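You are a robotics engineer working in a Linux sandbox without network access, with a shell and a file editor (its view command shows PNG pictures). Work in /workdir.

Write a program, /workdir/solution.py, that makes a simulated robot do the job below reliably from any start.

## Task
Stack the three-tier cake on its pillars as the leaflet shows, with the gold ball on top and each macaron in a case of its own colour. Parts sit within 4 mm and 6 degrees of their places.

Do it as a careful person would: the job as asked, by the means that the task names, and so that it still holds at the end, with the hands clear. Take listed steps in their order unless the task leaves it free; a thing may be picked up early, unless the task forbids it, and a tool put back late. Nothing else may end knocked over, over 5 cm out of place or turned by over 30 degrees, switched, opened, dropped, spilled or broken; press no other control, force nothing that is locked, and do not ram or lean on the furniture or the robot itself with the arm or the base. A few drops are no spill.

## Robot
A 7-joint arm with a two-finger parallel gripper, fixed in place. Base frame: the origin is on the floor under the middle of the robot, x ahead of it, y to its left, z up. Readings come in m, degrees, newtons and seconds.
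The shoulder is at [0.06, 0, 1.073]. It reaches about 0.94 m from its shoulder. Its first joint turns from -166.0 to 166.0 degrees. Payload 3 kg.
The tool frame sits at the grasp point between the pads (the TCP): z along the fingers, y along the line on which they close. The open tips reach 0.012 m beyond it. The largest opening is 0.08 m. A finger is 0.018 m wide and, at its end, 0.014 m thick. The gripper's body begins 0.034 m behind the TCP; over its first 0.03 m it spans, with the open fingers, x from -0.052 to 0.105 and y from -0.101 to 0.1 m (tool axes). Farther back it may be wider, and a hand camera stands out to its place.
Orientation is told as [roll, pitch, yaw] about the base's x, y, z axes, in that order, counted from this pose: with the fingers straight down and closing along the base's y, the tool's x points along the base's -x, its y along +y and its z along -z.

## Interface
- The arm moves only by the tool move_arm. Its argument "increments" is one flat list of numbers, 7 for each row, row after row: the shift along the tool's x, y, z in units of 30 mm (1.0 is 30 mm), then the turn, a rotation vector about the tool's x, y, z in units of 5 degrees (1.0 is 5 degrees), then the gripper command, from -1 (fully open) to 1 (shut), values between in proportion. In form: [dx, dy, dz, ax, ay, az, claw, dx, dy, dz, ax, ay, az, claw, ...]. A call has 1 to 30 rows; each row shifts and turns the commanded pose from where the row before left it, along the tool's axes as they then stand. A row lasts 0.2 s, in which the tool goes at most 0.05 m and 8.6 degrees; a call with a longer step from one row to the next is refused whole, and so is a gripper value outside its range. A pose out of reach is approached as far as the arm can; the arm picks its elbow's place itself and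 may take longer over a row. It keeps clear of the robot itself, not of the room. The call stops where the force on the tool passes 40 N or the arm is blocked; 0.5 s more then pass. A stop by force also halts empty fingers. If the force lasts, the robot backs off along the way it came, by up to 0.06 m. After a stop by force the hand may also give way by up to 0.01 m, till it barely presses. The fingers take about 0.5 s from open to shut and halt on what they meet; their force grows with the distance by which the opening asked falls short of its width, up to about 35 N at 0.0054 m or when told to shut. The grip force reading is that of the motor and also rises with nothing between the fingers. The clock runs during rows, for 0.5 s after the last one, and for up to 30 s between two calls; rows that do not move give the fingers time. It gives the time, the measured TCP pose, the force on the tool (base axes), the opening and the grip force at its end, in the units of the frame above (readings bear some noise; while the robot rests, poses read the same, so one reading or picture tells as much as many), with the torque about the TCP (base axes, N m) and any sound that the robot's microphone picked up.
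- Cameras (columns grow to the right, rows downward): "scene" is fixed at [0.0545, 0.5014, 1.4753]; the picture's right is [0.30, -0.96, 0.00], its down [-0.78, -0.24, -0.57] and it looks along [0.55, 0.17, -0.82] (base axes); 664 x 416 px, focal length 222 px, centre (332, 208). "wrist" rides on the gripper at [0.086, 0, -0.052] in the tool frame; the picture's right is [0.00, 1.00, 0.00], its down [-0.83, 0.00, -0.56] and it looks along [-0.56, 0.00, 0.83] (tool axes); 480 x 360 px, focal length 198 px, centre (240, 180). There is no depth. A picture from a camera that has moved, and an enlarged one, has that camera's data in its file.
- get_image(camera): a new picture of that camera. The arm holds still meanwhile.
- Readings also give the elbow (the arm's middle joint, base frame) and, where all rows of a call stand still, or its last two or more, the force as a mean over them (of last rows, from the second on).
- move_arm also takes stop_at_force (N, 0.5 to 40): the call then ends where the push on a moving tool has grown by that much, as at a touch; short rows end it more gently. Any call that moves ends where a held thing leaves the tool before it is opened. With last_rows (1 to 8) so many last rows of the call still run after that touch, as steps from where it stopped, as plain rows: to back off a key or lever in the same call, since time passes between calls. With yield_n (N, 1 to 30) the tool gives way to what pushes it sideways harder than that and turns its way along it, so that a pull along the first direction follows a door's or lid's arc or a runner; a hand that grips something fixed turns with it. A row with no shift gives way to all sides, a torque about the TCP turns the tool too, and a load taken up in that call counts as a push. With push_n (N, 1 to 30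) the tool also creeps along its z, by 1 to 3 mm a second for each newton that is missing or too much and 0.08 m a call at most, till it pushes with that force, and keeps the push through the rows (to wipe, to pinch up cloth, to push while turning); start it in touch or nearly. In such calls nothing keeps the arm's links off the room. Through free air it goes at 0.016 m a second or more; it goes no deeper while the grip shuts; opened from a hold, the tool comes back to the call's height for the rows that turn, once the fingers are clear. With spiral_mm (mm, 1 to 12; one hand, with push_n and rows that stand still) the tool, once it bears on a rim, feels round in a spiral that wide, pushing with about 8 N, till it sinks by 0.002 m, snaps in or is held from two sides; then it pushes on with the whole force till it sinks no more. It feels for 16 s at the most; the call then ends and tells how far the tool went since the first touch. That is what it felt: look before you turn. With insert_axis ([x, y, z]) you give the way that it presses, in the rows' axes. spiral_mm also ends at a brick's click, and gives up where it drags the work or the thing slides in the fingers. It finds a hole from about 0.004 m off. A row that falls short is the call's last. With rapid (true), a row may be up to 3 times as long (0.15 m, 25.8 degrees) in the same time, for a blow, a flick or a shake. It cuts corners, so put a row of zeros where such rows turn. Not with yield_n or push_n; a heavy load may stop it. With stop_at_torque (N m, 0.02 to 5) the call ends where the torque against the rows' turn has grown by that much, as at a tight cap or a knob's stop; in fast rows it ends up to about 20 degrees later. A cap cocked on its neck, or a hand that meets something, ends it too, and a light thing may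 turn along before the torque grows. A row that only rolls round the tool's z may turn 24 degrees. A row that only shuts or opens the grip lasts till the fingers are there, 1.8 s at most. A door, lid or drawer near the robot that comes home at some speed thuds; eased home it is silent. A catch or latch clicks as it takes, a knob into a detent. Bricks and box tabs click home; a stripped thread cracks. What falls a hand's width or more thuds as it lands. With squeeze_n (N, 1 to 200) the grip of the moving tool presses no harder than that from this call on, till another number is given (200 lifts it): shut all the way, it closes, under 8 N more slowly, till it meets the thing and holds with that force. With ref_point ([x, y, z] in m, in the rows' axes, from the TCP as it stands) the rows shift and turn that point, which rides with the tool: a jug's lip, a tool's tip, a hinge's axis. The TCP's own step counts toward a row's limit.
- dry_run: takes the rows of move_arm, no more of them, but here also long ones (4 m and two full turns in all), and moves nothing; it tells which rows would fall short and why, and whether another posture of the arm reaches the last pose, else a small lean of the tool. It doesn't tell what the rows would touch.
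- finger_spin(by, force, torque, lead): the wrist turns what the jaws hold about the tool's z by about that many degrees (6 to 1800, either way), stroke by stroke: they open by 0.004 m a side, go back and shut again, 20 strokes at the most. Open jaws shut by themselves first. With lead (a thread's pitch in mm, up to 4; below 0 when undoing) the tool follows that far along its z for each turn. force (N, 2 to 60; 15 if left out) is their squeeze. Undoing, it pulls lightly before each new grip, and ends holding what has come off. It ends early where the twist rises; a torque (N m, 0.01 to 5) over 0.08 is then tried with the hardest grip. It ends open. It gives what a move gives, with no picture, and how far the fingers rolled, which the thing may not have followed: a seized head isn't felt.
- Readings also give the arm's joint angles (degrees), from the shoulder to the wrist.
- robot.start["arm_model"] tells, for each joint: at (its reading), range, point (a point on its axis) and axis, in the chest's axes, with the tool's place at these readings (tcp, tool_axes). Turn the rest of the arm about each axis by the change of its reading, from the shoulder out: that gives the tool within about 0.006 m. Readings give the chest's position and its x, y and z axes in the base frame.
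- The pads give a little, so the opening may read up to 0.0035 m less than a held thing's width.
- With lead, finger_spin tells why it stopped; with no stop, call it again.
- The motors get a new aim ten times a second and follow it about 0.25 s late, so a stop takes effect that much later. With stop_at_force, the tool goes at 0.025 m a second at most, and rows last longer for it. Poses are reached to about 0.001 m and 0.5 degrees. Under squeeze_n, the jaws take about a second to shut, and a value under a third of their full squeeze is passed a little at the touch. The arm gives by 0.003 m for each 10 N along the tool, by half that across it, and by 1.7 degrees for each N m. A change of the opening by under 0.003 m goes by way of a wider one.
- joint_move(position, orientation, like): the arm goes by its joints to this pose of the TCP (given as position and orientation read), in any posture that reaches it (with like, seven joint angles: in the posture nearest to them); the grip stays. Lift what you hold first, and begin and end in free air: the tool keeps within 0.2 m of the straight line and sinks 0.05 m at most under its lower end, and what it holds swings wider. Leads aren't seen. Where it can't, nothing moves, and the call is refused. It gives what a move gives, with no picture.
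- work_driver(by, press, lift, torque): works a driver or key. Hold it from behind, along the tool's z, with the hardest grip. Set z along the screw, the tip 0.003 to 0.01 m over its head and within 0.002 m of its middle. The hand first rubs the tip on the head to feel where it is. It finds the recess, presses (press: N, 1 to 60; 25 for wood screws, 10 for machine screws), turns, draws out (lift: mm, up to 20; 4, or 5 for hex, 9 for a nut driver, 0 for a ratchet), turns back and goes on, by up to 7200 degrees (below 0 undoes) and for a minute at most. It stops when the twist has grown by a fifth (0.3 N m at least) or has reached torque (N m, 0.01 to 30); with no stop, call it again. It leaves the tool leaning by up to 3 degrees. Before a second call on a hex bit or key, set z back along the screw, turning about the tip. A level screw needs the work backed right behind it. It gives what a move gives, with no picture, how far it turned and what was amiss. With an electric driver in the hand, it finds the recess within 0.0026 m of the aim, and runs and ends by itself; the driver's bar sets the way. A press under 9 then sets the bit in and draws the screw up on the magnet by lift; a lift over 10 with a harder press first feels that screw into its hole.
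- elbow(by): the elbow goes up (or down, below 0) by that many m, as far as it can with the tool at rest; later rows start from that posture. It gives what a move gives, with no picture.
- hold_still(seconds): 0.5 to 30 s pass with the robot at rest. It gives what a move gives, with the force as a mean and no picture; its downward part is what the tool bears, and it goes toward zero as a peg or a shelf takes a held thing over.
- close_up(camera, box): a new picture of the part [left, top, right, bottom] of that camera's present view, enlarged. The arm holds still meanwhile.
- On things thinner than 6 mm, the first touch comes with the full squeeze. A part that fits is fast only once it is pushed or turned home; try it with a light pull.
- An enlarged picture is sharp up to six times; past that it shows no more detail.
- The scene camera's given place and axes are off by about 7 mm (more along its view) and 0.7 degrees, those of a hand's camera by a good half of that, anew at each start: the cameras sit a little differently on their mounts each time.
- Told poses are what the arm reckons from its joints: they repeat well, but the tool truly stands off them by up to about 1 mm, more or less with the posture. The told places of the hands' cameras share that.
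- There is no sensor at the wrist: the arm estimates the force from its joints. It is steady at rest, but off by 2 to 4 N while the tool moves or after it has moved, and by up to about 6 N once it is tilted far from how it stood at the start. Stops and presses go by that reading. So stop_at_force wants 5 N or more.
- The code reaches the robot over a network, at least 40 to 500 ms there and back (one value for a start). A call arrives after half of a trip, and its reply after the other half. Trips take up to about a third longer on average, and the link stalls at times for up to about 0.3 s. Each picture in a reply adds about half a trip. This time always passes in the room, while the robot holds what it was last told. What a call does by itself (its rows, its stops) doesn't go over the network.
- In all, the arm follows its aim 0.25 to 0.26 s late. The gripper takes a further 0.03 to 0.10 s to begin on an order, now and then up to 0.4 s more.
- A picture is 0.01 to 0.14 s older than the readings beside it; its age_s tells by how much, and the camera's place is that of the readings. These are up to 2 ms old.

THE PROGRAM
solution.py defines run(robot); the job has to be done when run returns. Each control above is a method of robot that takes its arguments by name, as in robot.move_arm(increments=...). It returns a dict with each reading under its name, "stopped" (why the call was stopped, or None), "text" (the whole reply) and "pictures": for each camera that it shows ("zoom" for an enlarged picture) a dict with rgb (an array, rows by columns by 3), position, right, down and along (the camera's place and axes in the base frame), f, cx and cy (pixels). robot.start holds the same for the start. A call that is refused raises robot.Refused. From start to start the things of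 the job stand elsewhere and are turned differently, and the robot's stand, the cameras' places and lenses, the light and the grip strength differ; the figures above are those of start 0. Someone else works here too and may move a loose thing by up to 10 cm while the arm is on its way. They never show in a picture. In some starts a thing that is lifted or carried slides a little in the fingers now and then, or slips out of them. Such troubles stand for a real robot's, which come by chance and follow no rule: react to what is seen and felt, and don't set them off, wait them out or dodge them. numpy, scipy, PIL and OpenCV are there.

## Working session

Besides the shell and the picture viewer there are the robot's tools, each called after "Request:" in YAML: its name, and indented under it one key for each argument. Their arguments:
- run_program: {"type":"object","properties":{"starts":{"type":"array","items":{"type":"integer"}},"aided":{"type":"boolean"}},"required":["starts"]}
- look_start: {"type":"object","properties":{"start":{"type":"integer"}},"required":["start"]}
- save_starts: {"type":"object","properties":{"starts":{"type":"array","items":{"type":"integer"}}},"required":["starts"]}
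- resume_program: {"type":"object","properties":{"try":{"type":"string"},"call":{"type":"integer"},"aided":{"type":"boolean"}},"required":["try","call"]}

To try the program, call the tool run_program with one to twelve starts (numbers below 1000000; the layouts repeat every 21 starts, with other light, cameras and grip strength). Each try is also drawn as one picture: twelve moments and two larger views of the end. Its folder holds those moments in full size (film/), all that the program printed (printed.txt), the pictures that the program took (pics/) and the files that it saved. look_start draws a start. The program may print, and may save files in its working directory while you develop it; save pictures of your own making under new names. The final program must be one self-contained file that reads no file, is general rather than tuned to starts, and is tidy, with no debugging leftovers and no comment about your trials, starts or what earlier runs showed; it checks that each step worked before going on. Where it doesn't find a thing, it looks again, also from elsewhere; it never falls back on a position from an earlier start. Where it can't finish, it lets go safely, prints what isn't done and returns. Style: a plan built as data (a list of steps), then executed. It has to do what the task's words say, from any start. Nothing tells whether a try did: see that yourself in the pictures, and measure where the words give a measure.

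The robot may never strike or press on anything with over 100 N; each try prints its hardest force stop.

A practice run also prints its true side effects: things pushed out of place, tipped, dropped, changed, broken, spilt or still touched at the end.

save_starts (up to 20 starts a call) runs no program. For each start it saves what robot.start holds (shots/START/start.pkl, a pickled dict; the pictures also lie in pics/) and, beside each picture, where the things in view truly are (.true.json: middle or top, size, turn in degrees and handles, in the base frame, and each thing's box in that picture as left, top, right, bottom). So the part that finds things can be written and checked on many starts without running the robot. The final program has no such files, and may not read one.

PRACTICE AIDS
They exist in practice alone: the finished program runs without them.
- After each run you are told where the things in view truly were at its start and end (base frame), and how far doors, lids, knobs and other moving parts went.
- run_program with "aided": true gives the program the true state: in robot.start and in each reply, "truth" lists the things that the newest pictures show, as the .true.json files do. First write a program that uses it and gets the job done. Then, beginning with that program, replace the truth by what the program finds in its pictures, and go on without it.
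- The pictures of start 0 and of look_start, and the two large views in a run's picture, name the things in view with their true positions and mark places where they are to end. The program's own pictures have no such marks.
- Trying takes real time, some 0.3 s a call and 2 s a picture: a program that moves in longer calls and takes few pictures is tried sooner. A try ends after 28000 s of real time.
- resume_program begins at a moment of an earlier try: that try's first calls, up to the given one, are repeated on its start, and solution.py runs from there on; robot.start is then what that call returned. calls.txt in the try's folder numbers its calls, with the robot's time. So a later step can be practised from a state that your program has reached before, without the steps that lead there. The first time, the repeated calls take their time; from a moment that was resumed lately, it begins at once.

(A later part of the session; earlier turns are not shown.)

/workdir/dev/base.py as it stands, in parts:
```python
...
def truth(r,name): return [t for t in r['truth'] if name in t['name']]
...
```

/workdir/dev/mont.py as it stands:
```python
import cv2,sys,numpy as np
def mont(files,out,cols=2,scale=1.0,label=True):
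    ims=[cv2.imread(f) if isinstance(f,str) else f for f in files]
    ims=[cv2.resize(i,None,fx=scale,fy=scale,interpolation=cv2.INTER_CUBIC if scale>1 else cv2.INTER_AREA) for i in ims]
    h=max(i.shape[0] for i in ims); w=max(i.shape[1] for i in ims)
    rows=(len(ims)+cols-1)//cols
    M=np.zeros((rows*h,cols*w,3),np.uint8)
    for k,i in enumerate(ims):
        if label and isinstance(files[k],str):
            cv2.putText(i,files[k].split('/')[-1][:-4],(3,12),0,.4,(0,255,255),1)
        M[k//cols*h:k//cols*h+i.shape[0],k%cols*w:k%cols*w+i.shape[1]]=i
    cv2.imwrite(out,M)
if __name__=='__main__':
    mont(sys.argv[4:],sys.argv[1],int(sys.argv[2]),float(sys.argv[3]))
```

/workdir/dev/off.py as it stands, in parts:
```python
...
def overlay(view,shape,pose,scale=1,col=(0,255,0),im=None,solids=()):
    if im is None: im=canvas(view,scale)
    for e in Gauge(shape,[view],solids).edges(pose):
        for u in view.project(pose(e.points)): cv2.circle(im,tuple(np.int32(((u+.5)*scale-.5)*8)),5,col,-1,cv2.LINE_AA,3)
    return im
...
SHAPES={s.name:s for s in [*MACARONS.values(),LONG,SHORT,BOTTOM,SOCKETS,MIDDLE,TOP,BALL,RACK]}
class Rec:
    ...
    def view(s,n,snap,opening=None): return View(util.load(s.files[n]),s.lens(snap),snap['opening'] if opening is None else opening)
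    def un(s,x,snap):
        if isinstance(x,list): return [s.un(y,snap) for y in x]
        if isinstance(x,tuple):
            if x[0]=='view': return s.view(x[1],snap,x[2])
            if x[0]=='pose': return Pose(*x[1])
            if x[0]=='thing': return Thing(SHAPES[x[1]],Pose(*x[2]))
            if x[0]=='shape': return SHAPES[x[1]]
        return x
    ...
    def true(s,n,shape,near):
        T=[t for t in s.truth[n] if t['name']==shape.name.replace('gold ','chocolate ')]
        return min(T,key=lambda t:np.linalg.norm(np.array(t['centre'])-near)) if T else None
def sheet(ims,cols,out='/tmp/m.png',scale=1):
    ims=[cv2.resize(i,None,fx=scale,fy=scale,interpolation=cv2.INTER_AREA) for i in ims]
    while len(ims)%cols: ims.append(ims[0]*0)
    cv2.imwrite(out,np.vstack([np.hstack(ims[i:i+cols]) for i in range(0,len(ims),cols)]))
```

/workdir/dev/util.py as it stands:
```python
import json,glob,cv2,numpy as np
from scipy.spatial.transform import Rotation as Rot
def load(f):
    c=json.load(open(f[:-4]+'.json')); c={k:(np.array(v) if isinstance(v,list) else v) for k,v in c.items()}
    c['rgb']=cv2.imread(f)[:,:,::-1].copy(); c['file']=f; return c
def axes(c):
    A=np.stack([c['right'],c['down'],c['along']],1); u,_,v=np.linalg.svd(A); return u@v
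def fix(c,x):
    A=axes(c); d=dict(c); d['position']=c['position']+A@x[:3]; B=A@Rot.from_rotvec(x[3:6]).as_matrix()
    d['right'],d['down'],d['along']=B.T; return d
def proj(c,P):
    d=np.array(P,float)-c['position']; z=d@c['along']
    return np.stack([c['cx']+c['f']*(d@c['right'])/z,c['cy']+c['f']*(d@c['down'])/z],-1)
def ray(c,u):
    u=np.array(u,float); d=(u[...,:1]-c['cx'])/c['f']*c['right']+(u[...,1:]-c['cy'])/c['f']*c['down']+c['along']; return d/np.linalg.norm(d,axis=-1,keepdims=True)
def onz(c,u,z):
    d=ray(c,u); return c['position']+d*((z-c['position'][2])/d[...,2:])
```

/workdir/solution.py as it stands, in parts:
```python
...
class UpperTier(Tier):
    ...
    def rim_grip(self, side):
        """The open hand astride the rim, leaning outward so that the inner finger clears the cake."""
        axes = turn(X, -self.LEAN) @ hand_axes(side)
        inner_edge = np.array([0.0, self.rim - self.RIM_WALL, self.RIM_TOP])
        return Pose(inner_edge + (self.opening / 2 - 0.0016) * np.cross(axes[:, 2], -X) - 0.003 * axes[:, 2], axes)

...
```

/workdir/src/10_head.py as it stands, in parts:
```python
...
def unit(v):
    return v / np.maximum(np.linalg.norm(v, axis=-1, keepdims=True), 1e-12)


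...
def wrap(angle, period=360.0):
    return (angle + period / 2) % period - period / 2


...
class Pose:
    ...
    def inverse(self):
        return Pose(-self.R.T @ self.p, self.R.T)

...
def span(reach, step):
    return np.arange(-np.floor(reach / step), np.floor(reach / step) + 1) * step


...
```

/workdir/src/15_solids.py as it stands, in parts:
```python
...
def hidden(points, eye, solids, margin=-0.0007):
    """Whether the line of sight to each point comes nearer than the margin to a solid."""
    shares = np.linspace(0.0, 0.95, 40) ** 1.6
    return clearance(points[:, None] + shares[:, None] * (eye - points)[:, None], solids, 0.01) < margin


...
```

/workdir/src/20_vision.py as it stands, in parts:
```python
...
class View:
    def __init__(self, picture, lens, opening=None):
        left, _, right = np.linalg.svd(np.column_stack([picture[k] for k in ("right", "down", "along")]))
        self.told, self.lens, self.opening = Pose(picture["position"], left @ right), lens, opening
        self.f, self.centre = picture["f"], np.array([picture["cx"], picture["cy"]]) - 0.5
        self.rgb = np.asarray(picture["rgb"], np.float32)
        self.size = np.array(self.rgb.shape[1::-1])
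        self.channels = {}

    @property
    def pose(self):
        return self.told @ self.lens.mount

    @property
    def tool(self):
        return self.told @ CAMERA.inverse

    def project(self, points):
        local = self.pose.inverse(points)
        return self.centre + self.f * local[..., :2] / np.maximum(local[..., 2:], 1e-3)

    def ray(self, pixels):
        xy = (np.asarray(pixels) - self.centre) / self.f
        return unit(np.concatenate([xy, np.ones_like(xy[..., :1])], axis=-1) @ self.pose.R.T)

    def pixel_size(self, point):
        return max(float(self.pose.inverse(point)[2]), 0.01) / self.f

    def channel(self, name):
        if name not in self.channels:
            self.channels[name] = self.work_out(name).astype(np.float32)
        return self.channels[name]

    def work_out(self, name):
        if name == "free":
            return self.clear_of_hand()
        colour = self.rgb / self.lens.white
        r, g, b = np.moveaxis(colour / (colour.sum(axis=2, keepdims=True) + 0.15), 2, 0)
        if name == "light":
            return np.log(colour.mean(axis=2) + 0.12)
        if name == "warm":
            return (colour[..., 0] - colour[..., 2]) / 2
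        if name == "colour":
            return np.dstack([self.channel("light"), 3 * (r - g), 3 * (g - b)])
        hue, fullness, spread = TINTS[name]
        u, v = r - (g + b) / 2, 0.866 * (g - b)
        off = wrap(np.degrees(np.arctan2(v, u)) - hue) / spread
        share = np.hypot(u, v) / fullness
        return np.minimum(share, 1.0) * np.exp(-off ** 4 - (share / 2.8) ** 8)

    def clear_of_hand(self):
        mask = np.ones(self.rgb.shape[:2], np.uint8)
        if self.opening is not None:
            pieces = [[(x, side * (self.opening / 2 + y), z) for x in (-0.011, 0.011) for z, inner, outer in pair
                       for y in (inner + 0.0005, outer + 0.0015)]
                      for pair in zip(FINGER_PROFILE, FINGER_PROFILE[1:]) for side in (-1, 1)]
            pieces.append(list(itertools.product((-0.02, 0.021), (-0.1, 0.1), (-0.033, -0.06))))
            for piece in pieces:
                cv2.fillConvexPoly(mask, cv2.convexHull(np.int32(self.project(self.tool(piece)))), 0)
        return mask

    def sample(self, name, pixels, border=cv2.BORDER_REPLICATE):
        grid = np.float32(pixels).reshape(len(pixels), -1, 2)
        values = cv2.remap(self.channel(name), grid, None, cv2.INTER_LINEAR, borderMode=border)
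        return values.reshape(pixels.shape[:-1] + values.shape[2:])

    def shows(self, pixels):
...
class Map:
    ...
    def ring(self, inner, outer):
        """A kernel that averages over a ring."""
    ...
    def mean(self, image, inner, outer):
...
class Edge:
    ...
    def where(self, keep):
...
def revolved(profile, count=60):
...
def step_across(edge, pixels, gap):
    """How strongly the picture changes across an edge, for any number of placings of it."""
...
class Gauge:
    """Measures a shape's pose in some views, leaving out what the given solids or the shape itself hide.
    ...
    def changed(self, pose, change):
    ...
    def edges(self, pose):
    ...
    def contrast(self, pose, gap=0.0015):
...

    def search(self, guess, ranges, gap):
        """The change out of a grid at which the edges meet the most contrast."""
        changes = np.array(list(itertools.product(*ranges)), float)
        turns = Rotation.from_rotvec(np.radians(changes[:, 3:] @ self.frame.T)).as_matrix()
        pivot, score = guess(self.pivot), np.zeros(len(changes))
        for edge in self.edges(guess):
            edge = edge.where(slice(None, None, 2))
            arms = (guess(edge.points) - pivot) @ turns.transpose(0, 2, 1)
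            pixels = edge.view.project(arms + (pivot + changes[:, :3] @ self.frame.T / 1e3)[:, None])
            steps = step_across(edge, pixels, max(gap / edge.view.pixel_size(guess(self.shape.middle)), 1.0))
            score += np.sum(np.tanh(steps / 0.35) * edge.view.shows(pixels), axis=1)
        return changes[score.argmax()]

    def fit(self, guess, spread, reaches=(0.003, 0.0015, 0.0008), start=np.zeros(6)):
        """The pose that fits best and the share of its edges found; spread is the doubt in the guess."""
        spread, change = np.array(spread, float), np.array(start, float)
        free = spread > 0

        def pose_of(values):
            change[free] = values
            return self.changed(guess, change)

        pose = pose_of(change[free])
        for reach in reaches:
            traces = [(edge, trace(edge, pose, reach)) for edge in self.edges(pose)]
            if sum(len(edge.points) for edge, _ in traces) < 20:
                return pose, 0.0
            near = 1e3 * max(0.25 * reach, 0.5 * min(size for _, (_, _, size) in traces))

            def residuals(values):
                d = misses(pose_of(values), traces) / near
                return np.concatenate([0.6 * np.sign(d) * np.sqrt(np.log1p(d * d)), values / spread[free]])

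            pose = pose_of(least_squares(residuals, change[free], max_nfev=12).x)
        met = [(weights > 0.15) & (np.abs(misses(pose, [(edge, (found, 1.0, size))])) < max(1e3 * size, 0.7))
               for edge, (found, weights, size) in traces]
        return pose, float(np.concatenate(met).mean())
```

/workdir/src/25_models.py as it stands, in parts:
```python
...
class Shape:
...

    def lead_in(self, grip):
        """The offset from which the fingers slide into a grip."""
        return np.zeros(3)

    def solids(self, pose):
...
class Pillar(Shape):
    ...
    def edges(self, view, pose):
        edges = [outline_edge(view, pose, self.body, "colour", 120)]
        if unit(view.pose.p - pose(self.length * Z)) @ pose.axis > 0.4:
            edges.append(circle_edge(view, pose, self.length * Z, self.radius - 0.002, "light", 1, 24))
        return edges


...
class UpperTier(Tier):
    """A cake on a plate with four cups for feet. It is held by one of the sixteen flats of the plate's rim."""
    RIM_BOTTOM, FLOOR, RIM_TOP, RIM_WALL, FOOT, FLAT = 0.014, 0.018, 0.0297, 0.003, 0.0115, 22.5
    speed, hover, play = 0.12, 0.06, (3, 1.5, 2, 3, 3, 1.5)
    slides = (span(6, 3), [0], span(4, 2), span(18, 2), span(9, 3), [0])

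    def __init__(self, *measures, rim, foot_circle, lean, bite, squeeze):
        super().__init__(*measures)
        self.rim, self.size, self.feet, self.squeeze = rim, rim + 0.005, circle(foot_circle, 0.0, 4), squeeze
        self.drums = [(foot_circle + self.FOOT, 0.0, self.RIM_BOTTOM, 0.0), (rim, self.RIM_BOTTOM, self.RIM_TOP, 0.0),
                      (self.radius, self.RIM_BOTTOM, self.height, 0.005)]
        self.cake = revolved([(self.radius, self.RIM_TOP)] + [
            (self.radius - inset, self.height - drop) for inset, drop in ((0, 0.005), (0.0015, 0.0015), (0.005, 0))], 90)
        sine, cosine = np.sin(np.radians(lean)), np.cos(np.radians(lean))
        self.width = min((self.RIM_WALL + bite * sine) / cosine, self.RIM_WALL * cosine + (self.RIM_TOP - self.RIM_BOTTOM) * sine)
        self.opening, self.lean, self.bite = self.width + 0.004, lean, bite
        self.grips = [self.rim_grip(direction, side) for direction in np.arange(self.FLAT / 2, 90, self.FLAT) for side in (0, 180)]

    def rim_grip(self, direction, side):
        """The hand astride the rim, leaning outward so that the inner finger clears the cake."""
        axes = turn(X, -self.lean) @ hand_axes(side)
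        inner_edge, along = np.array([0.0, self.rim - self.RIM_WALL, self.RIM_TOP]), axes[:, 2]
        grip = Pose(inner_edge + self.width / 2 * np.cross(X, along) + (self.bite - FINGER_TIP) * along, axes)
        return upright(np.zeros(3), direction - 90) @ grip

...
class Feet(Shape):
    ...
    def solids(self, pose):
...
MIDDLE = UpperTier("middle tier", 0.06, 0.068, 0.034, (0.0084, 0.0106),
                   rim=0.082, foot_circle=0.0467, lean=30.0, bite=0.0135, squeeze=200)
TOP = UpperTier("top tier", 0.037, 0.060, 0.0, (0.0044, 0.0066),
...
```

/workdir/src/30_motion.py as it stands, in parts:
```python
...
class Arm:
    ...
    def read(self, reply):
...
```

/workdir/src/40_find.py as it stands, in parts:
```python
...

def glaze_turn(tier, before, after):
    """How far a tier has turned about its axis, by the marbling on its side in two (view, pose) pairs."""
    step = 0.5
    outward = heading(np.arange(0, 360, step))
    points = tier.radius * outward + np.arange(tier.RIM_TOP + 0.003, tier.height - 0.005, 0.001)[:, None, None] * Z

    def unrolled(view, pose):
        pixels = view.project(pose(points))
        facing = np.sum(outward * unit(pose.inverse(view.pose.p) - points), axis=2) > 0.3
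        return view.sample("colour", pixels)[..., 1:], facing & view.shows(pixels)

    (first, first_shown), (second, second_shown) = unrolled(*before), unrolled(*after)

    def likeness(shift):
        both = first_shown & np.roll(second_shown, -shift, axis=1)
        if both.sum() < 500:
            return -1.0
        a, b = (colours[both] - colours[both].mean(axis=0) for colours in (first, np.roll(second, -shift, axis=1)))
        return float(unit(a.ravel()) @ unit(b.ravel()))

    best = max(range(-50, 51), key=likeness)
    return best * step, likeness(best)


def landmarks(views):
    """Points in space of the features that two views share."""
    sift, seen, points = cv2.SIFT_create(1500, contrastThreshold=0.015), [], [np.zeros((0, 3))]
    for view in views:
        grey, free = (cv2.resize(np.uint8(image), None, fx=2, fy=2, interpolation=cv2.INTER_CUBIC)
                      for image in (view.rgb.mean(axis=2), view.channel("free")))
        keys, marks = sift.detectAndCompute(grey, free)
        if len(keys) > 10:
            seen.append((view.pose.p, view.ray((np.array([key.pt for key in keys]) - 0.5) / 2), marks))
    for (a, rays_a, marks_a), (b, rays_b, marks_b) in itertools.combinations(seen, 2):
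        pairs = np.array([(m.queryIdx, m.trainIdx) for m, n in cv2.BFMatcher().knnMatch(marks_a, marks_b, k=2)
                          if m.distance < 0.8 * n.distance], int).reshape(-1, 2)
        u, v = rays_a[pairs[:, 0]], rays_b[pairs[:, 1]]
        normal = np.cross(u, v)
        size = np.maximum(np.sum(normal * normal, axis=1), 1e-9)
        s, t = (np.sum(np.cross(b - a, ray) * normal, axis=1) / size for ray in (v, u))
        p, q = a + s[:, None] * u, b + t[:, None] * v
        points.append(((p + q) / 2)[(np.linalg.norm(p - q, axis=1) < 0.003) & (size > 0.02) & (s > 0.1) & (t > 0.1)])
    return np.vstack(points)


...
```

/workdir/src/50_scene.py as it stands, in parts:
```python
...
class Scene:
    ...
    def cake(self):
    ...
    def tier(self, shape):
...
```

```bash
cd /workdir && grep -n "p7[6-9]\]\|p8[0-3]\]" runs/012_start9/log.txt | cut -c1-220; cat > /tmp/t3.py <<'E'
exec(open('/workdir/dev/off.py').read())
r=Rec('runs/012_start9'); ims=[]
for it in r.items:
    if it['name']=='measure_held' and 75<=it['args'][0][1]<=83:
        v=r.un(it['args'][0],it['before']); sh=SHAPES[it['after']['held'][0][0]]
        ims.append(overlay(v,sh,Pose(*it['before']['pose'])@Pose(*it['after']['held'][0][1]))); print(it['args'][0][1])
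sheet(ims,len(ims))
E
python3 /tmp/t3.py
```

```text
89:[269 p76] remeasure long pillar True [0.95, 0.93] err [-0.1  1.2  2. ] tilt 0.3/0 (0.1)
90:[269 p76] choose_grip 6 [634.1 381.1 842. ] r 0.69 twist -63 lean 0 (0.3)
91:[273 p77] remeasure long pillar True [0.95, 0.96] err [-0.2  1.2  0.5] tilt 1.2/0 (0.1)
92:[278 p78] measure_held [0.75, 0.79] open 15.3 in hand [ 1.1  0.3 53.4] axis [5.1 0.1] err [ -0.7   1.8 -14.4] tilt 4.0/0 (0.1)
93:[282 p79] measure_held [0.69, 0.66] open 15.3 in hand [ 0.1 -0.6 54.2] axis [4.8 0.4] err [  2.1   1.4 -14.4] tilt 0.3/4 (0.2)
94:[283 p80] track 0.9 moved [-0.2  0.3 -1.6] -0.0 (0.2)
95:[287 p80] lower True off [ 1.5 -0.5  1.6] F [3.4 0.8 4.5] hand [275.1 509.8 862.5] r 0.55 twist 113 lean 5 (0.0)
96:[294 p81] check 0.99 off seat [ 1.3 -0.   0.5] err [0.9 1.2 1.9] tilt 0.6/0 (0.3)
97:[294 p81] == long pillar 4 into the bottom tier
98:[298 p83] remeasure long pillar True [0.99, 0.96] err [0.5 1.2 2.4] tilt 0.1/0 (0.1)
99:[298 p83] choose_grip 6 [667.5 348.2 842.4] r 0.70 twist 121 lean 0 (0.3)
78
79
```

View /tmp/m.png

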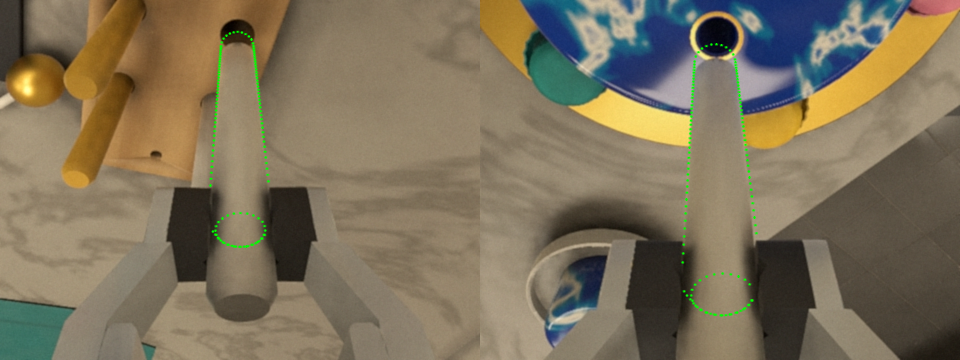

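```bash
cd /workdir && cat > /tmp/t4.py <<'E'
exec(open('/workdir/dev/off.py').read())
import collections
c=collections.Counter()
for d in sorted(glob.glob('runs/012_start*')):
    r=Rec(d)
    for T in r.truth:
        for t in T: c[t['name']]+=1
print(c)
r=Rec('runs/012_start3'); print(r.truth[3])
E
python3 /tmp/t4.py; grep -h "TROUBLE\|remeasure.*False" runs/012_start*/log.txt | grep -v travel | cut -c1-140 | sed 's/^\[[^]]*\]//' | sort | uniq -c | sort -rn | head -20
```

```text
Counter({'long pillar': 4204, 'short pillar': 4204, 'teal macaron': 2102, 'yellow macaron': 2102, 'pink macaron': 1081, 'middle tier': 1051, 'top tier': 1051, 'chocolate ball': 1021})
[{'name': 'middle tier', 'centre': [0.351, 0.565, 0.774], 'size': [0.164, 0.164, 0.068], 'yaw': -59.0, 'tilt': 0, 'foot_top_z': [0.74, 0.808]}, {'name': 'top tier', 'centre': [0.202, 0.453, 0.77], 'size': [0.116, 0.116, 0.06], 'yaw': -130.0, 'tilt': 0, 'foot_top_z': [0.74, 0.8]}, {'name': 'long pillar', 'centre': [0.755, 0.245, 0.801], 'size': [0.016, 0.016, 0.11], 'yaw': 137.0, 'tilt': 0, 'foot_top_z': [0.746, 0.856]}, {'name': 'long pillar', 'centre': [0.789, 0.214, 0.801], 'size': [0.016, 0.016, 0.11], 'yaw': 137.0, 'tilt': 0, 'foot_top_z': [0.746, 0.856]}, {'name': 'long pillar', 'centre': [0.822, 0.183, 0.801], 'size': [0.016, 0.016, 0.11], 'yaw': 137.0, 'tilt': 0, 'foot_top_z': [0.746, 0.856]}, {'name': 'long pillar', 'centre': [0.856, 0.152, 0.801], 'size': [0.016, 0.016, 0.11], 'yaw': 137.0, 'tilt': 0, 'foot_top_z': [0.746, 0.856]}, {'name': 'short pillar', 'centre': [0.718, 0.206, 0.792], 'size': [0.014, 0.014, 0.092], 'yaw': 137.0, 'tilt': 0, 'foot_top_z': [0.746, 0.838]}, {'name': 'short pillar', 'centre': [0.752, 0.175, 0.792], 'size': [0.014, 0.014, 0.092], 'yaw': 137.0, 'tilt': 0, 'foot_top_z': [0.746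, 0.838]}, {'name': 'short pillar', 'centre': [0.786, 0.143, 0.792], 'size': [0.014, 0.014, 0.092], 'yaw': 137.0, 'tilt': 0, 'foot_top_z': [0.746, 0.838]}, {'name': 'short pillar', 'centre': [0.819, 0.112, 0.792], 'size': [0.014, 0.014, 0.092], 'yaw': 137.0, 'tilt': 0, 'foot_top_z': [0.746, 0.838]}, {'name': 'chocolate ball', 'centre': [0.776, 0.393, 0.751], 'size': [0.032, 0.032, 0.072], 'yaw': 27.0, 'tilt': 76, 'foot_top_z': [0.724, 0.777]}, {'name': 'teal macaron', 'centre': [0.595, 0.13, 0.757], 'size': [0.041, 0.041, 0.024], 'yaw': -176.0, 'tilt': 0, 'foot_top_z': [0.745, 0.769]}, {'name': 'yellow macaron', 'centre': [0.782, 0.056, 0.756], 'size': [0.041, 0.041, 0.024], 'yaw': 50.0, 'tilt': 20, 'foot_top_z': [0.736, 0.775]}, {'name': 'pink macaron', 'centre': [0.734, -0.074, 0.752], 'size': [0.041, 0.041, 0.024], 'yaw': 120.0, 'tilt': 0, 'foot_top_z': [0.74, 0.764]}, {'name': 'teal macaron', 'centre': [0.659, -0.002, 0.757], 'size': [0.041, 0.041, 0.024], 'yaw': -162.0, 'tilt': 0, 'foot_top_z': [0.745, 0.769]}, {'name': 'yellow macaron', 'centre': [0.713, 0.038, 0.757], 'size': [0.041, 0.041, 0.024], 'yaw': 127.0, 'tilt': 0, 'foot_top_z': [0.745, 0.769]}]
     18  TROUBLE Slipped it slipped from the fingers
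      6  TROUBLE Trouble it doesn't go into its seat
      5  TROUBLE Trouble the fingers met something on the way down
      2  TROUBLE Trouble it is no longer where it was
      1  remeasure yellow macaron False [0.53, 0.05] err [-54.5 -46.6   3.8] tilt 0.9/0 (0.1)
      1  remeasure yellow macaron False [0.25, 0.25] err [-173.3  -18.1    0.8] tilt 3.3/0 (0.1)
      1  remeasure yellow macaron False [0.0, 0.0] err [-96.7  47.6   0.8] tilt 0.4/0 (0.0)
      1  remeasure yellow macaron False [0.0, 0.0] err [-378.9  257.1  -11.6] tilt 4.3/0 (0.1)
      1  remeasure yellow macaron False [0.0, 0.0] err [-333.6  228.1  -11.4] tilt 5.2/0 (0.0)
      1  remeasure yellow macaron False [0.0, 0.0] err [-300.3  166.7  -12.1] tilt 3.7/0 (0.0)
      1  remeasure yellow macaron False [0.0, 0.0] err [-272.   178.8  -12.7] tilt 1.9/0 (0.0)
      1  remeasure yellow macaron False [0.0, 0.0] err [-255.7  182.3  -11.3] tilt 2.0/0 (0.1)
      1  remeasure yellow macaron False [0.0, 0.0] err [-242.3  169.3  -13.2] tilt 9.1/0 (0.0)
      1  remeasure yellow macaron False [0.0, 0.0] err [-186.2  -66.7    0.9] tilt 2.8/0 (0.0)
      1  remeasure yellow macaron False [0.0, 0.0] err [-155.5 -103.8    0.8] tilt 1.1/0 (0.0)
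      1  remeasure yellow macaron False [0.0, 0.0] err [-142.1 -107.5   -1.3] tilt 4.7/0 (0.0)
      1  remeasure yellow macaron False [0.0, 0.0] err [-135.9  -63.8    1.1] tilt 3.3/0 (0.0)
      1  remeasure yellow macaron False [0.0, 0.0] err [ 124.5 -143.5  -10.4] tilt 2.6/0 (0.0)
      1  remeasure yellow macaron False [0.0, 0.0] err [ 124.  -153.5  -11.9] tilt 10.4/0 (0.0)
      1  remeasure yellow macaron False [0.0, 0.0] err [ -95.1 -143.4   -0.4] tilt 0.5/0 (0.0)
```

```bash
cd /workdir && cat > /tmp/t5.py <<'E'
exec(open('/workdir/dev/off.py').read())
ims=[]
for d in sorted(glob.glob('runs/012_start*')):
    r=Rec(d)
    for k,it in enumerate(r.items):
        if it['name']=='remeasure' and it.get('result') is False and it['args'][0][1]=='yellow macaron':
            th=r.un(it['args'][0],it['before']); n=it['args'][1][-1][1]
            v=r.view(n-1,it['before'],.08)
            im=overlay(v,th.shape,th.pose,scale=2); c=np.int32(v.project(th.middle)*2)
            im=cv2.copyMakeBorder(im,150,150,150,150,0)[c[1]:c[1]+300,c[0]:c[0]+300].copy()
            cv2.putText(im,f'{d[-1]} p{n}',(5,20),0,.6,(255,255,255),2); ims.append(im)
print(len(ims)); sheet(ims[:24],6)
E
python3 /tmp/t5.py
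```

```text
19
```

View /tmp/m.png

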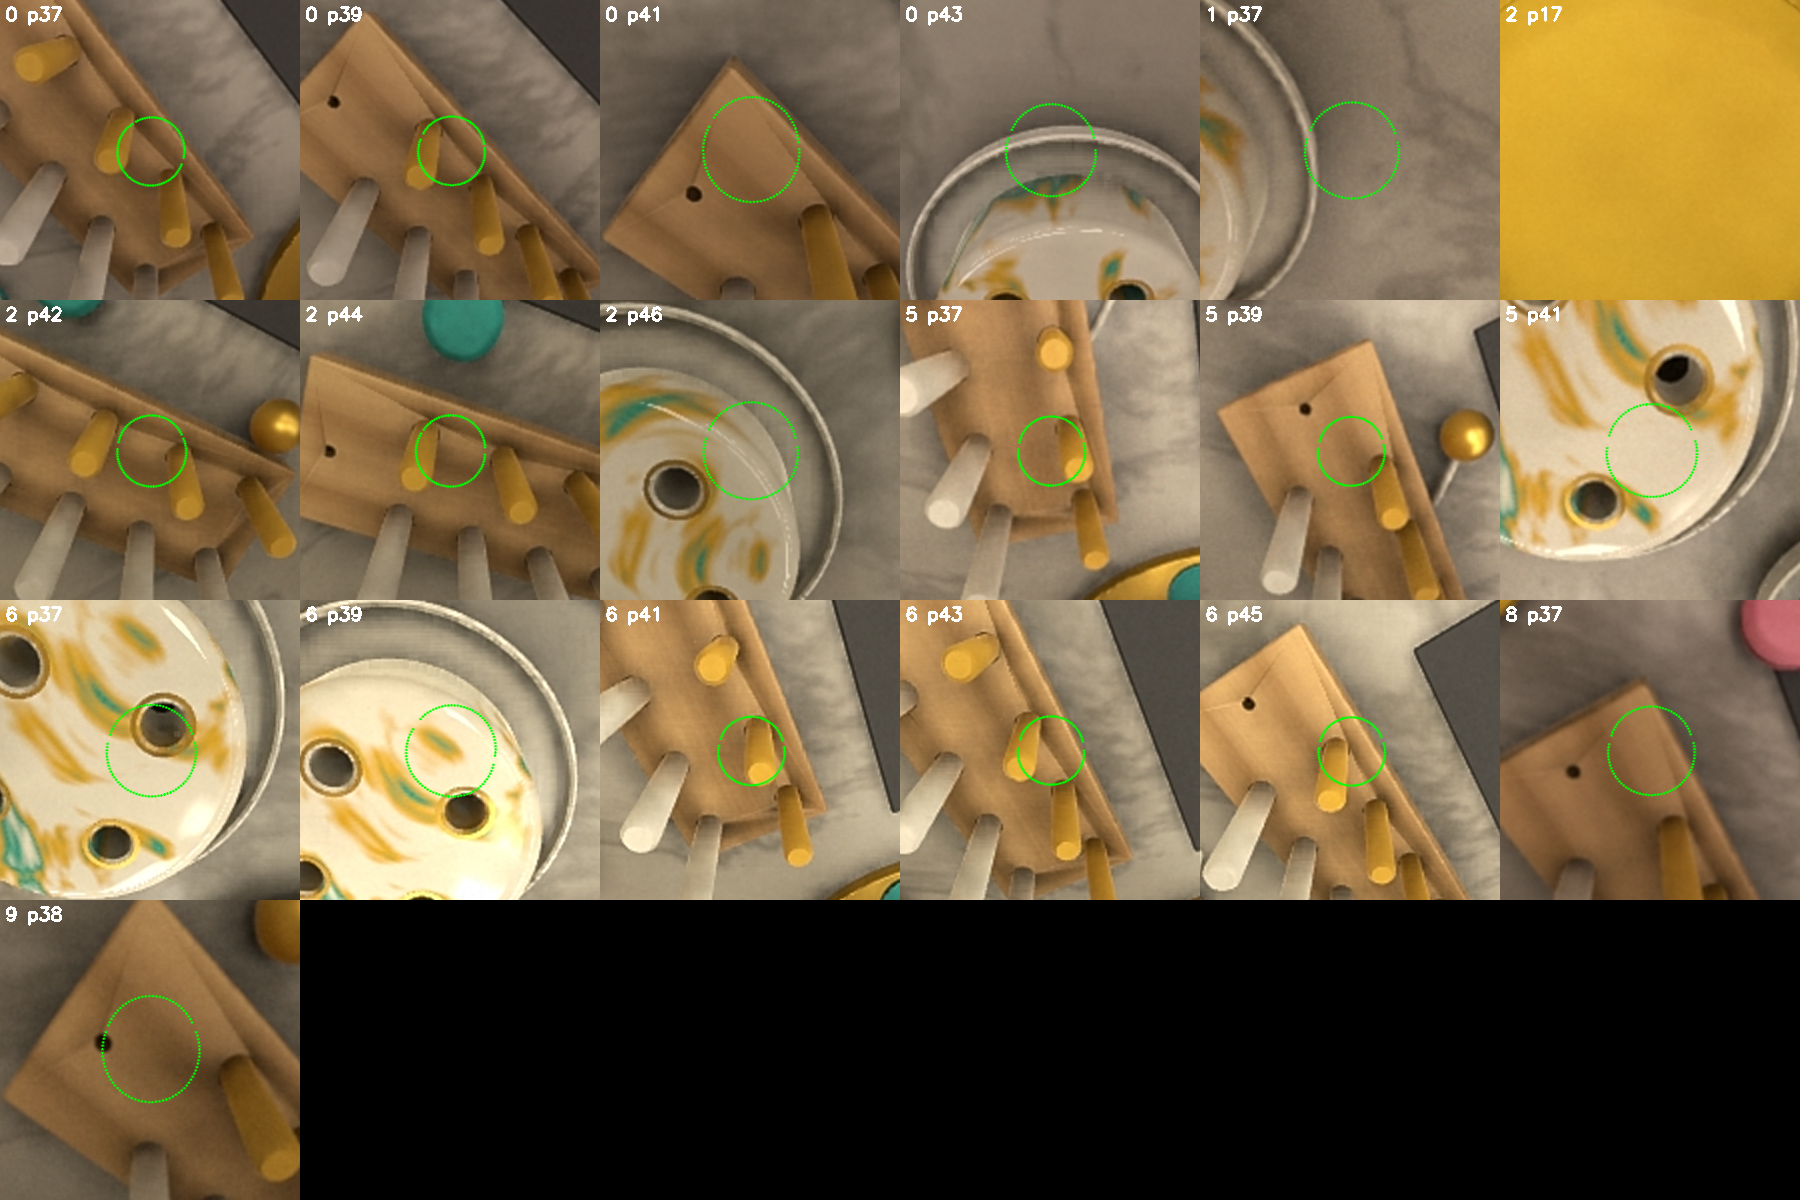

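```bash
cd /workdir && python3 - <<'E'
p='src/20_vision.py'; s=open(p).read()
s=s.replace('''    def work_out(self, name):
        if name == "free":
            return self.clear_of_hand()
''','''    def work_out(self, name):
        if name == "free":
            return self.clear_of_hand()
        if name[0] == "pattern":
            return self.pattern(name[1])
''')
s=s.replace('''    def clear_of_hand(self):''','''    def pattern(self, blur):
        """The picture's detail at one scale, with the lighting evened out."""
        def smooth(image, sigma):
            free = self.channel("free")
            return cv2.GaussianBlur(image * free[..., None], (0, 0), sigma) / (cv2.GaussianBlur(free, (0, 0), sigma)[..., None] + 1e-3)

        detail = smooth(self.channel("colour"), blur) - smooth(self.channel("colour"), 4 * blur)
        return detail / np.sqrt(smooth(detail ** 2, 6 * blur) + np.square([0.03, 0.012, 0.012]))

    def clear_of_hand(self):''')
a=s.index('    def search(self, guess, ranges, gap):'); b=s.index('    def fit(self, guess')
s=s[:a]+'''    def placings(self, pose, points, changes):
        """Where points of the shape come to lie after each of many changes."""
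        turns = Rotation.from_rotvec(np.radians(changes[:, 3:] @ self.frame.T)).as_matrix()
        pivot = pose(self.pivot)
        return (pose(points) - pivot) @ turns.transpose(0, 2, 1) + (pivot + changes[:, :3] @ self.frame.T / 1e3)[:, None]

    def search(self, guess, ranges, gap):
        """The change out of a grid at which the edges meet the most contrast."""
        changes = np.array(list(itertools.product(*ranges)), float)
        score = np.zeros(len(changes))
        for edge in self.edges(guess):
            edge = edge.where(slice(None, None, 2))
            pixels = edge.view.project(self.placings(guess, edge.points, changes))
            steps = step_across(edge, pixels, max(gap / edge.view.pixel_size(guess(self.shape.middle)), 1.0))
            score += np.sum(np.tanh(steps / 0.35) * edge.view.shows(pixels), axis=1)
        return changes[score.argmax()]

'''+s[b:]
s+='''

class Portrait:
    """A tier's marbling and rim in a view in which its pose is known; later views are measured against it."""

    def __init__(self, view, tier, pose):
        points, normals = tier.surface
        facing = np.sum(normals * unit(pose.inverse(view.pose.p) - points), axis=1) > 0.25
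        points = points[facing & view.shows(view.project(pose(points)))]
        self.points = points[~hidden(pose(points), view.pose.p, tier.solids(pose))]
        self.view, self.pixels = view, view.project(pose(self.points))

    def fit(self, gauge, guess):
        """The pose at which the gauge's view is most like the portrait, and the likeness."""
        view, changes = gauge.views[0], np.array(list(itertools.product(*gauge.shape.slides)), float)
        pixels = view.project(gauge.placings(guess, self.points[::11], changes))
        seen = (view.sample(("pattern", 6), pixels) * view.shows(pixels)[..., None]).reshape(len(changes), -1)
        score = unit(seen) @ self.view.sample(("pattern", 6), self.pixels[::11]).ravel()
        starts = [guess] + [gauge.changed(guess, change) for change in changes[np.argsort(-score)[:3]]]
        return max((self.refine(gauge, pose) for pose in starts), key=lambda found: found[1])

    def refine(self, gauge, pose):
        view = gauge.views[0]
        for blur in (5.0, 2.5, 1.3):
            shown = view.shows(view.project(pose(self.points)))
            if shown.mean() < 0.4:
                return pose, 0.0
            wanted = self.view.sample(("pattern", blur), self.pixels[shown]).ravel()

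            def seen(changes):
                pixels = view.project(gauge.placings(pose, self.points[shown], changes))
                return view.sample(("pattern", blur), pixels).reshape(len(changes), -1)

            def slopes(change):
                return (seen(change + 0.05 * blur * np.eye(6)) - seen(change - 0.05 * blur * np.eye(6))).T / (0.1 * blur)

            change = least_squares(lambda v: seen(v[None])[0] - wanted, np.zeros(6), slopes, loss="soft_l1", f_scale=0.5, max_nfev=9).x
            pose, likeness = gauge.changed(pose, change), float(unit(seen(change[None])[0]) @ unit(wanted))
        return pose, likeness
'''
open(p,'w').write(s)

p='src/25_models.py'; s=open(p).read()
s=s.replace('''self.radius - 0.002, "light", 1, 24))''','''self.radius - 0.002, "colour", 1, 32))''')
s=s.replace('''    speed, hover, play = 0.12, 0.06, (3, 1.5, 2, 3, 3, 1.5)
    slides = (span(6, 3), [0], span(4, 2), span(18, 2), span(9, 3), [0])
''','''    speed, hover = 0.12, 0.055
    slides = (span(9, 3), [0], span(6, 3), span(18, 3), span(12, 3), span(4, 4))
''')
s=s.replace('''        sine, cosine = np.sin(np.radians(lean)), np.cos(np.radians(lean))
        self.width = min((self.RIM_WALL + bite * sine) / cosine, self.RIM_WALL * cosine + (self.RIM_TOP - self.RIM_BOTTOM) * sine)
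''','''        self.width = (self.RIM_WALL + bite * np.sin(np.radians(lean))) / np.cos(np.radians(lean))
''')
s=s.replace('''        """The hand astride the rim, leaning outward so that the inner finger clears the cake."""''','''        """The open hand astride the rim, leaning outward so that the inner finger clears the cake."""''')
s=s.replace("inner_edge + self.width / 2 * np.cross(X, along)","inner_edge + (self.opening / 2 - 0.0007) * np.cross(X, along)")
s=s.replace('''    def lead_in(self, grip):
        return 0.016 * Z +''','''    @property
    def surface(self):
        """Points on the rim and on the cake's side, and their normals."""
        rings = [(self.rim, z, 1.0, 0.0) for z in np.arange(self.RIM_BOTTOM + 0.003, self.RIM_TOP, 0.0012)]
        rings += [(radius, self.RIM_TOP, 0.0, 1.0) for radius in np.linspace(self.rim - self.RIM_WALL, self.rim, 6)]
        rings += [(self.radius, z, 1.0, 0.0) for z in np.arange(self.RIM_TOP, self.height - 0.004, 0.0015)]
        return revolved([ring[:2] for ring in rings], 180), revolved([ring[2:] for ring in rings], 180)

    def lead_in(self, grip):
        return 0.016 * Z +''')
s=s.replace("bite=0.0135","bite=0.012")
open(p,'w').write(s)

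p='src/40_find.py'; s=open(p).read()
a=s.index('def glaze_turn'); b=s.index('def landmarks')
s=s[:a]+s[b:]
open(p,'w').write(s)
E
cat > /tmp/t2.py <<'E'
exec(open('/workdir/dev/off.py').read())
np.set_printoptions(precision=1,suppress=True,linewidth=200)
E=[]
for d in ('runs/014_start3','runs/014_start5','runs/013_start0','runs/013_start3','runs/013_start5'):
    r=Rec(d); opened=None
    for it in r.items:
        if it['name']=='open': opened=it
        if it['name'] in('lifted','held') and opened:
            v,th=r.un(it['args'],it['before']); v0,th0=r.un(opened['args'],opened['before'])
            tool0=Pose(*opened['before']['pose']); tool=Pose(*it['before']['pose'])
            if v.opening<.002: continue
            held=tool0.inverse@th0.pose; sh=th.shape
            t0=time.time()
            pose,lk=Portrait(v0,sh,th0.pose).fit(Gauge(sh,[v],frame=tool.R,pivot=held.inverse.p),tool@held)
            t=r.true(it['args'][0][1],sh,pose(sh.middle)); t_0=r.true(opened['args'][0][1],sh,th0.middle)
            E.append([lk,*(pose(sh.middle)-t['centre']-th0.middle+t_0['centre'])*1e3,pose.lean-t['tilt'],wrap(pose.yaw-t['yaw']-th0.pose.yaw+t_0['yaw'],90),time.time()-t0])
E=np.array(E); np.set_printoptions(precision=2); print(len(E),E.mean(0),E.std(0),np.abs(E).max(0),E[:,0].min())
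E
python3 /tmp/t2.py
```

```text
51 [ 0.88  0.03 -0.02 -0.31 -0.06  0.02  1.2 ] [0.04 0.59 0.61 0.63 0.33 0.45 0.13] [0.95 1.3  1.83 2.53 0.7  1.02 1.4 ] 0.8040341138839722
```

```bash
cd /workdir && cat > /tmp/t6.py <<'E'
exec(open('/workdir/dev/off.py').read())
import re
np.set_printoptions(precision=2,suppress=True,linewidth=200)
M={'mac':[],'lon':[]}
for d in sorted(glob.glob('runs/012_start*')):
    cur=None
    for l in open(d+'/log.txt'):
        if '==' in l: cur='mac' if 'macaron' in l else 'lon'
        m=re.search(r'check ([\d.]+) off seat \[(.*?)\] err \[(.*?)\] tilt ([\d.]+)/(\d+)',l)
        if m:
            o=np.array(m[2].split(),float); e=np.array(m[3].split(),float)
            if np.abs(e).max()<20: M[cur].append([float(m[1]),np.hypot(*o[:2]),o[2],np.hypot(*e[:2]),e[2],float(m[4]),float(m[5])])
for k,v in M.items():
    v=np.array(v); print(k,len(v),'sup, lat, z, errxy, errz, tilt, true'); print(np.percentile(v,[0,10,50,90,100],axis=0))
for s in range(10):
    r=Rec(f'runs/012_start{s}'); b=[t for T in r.truth[:12] for t in T if t['name']=='chocolate ball']; print(s,b[0]['centre'],b[0]['tilt'],b[0]['yaw'])
E
python3 /tmp/t6.py
```

```text
mac 51 sup, lat, z, errxy, errz, tilt, true
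[[ 0.34  0.14 -2.    0.22 -1.6   0.1   0.  ]
 [ 0.53  0.41 -0.1   0.41  0.2   0.3   0.  ]
 [ 0.66  1.21  1.3   1.1   1.9   0.6   0.  ]
 [ 0.86  2.32  2.1   1.97  3.2   1.4   0.  ]
 [ 0.91  2.83  4.7   3.18  5.6   1.9   1.  ]]
lon 38 sup, lat, z, errxy, errz, tilt, true
[[ 0.61  0.22 -0.5   0.2  -0.4   0.2   0.  ]
 [ 0.85  0.65  0.17  0.29  0.3   0.3   0.  ]
 [ 0.92  1.21  0.85  1.08  1.45  0.5   0.  ]
 [ 0.99  1.52  3.45  1.92  4.63  0.9   0.  ]
 [ 1.    1.82 17.    2.14 16.5   1.2   0.  ]]
0 [0.614, 0.144, 0.754] 70 -108.0
1 [0.632, 0.083, 0.751] 76 -80.0
2 [0.414, 0.384, 0.751] 76 -91.0
3 [0.776, 0.393, 0.751] 76 27.0
4 [0.601, 0.148, 0.756] 76 93.0
5 [0.582, 0.224, 0.751] 76 10.0
6 [0.825, 0.319, 0.751] 76 -180.0
7 [0.807, 0.439, 0.751] 76 26.0
8 [0.741, 0.369, 0.751] 76 -149.0
9 [0.61, 0.239, 0.751] 76 -168.0
```

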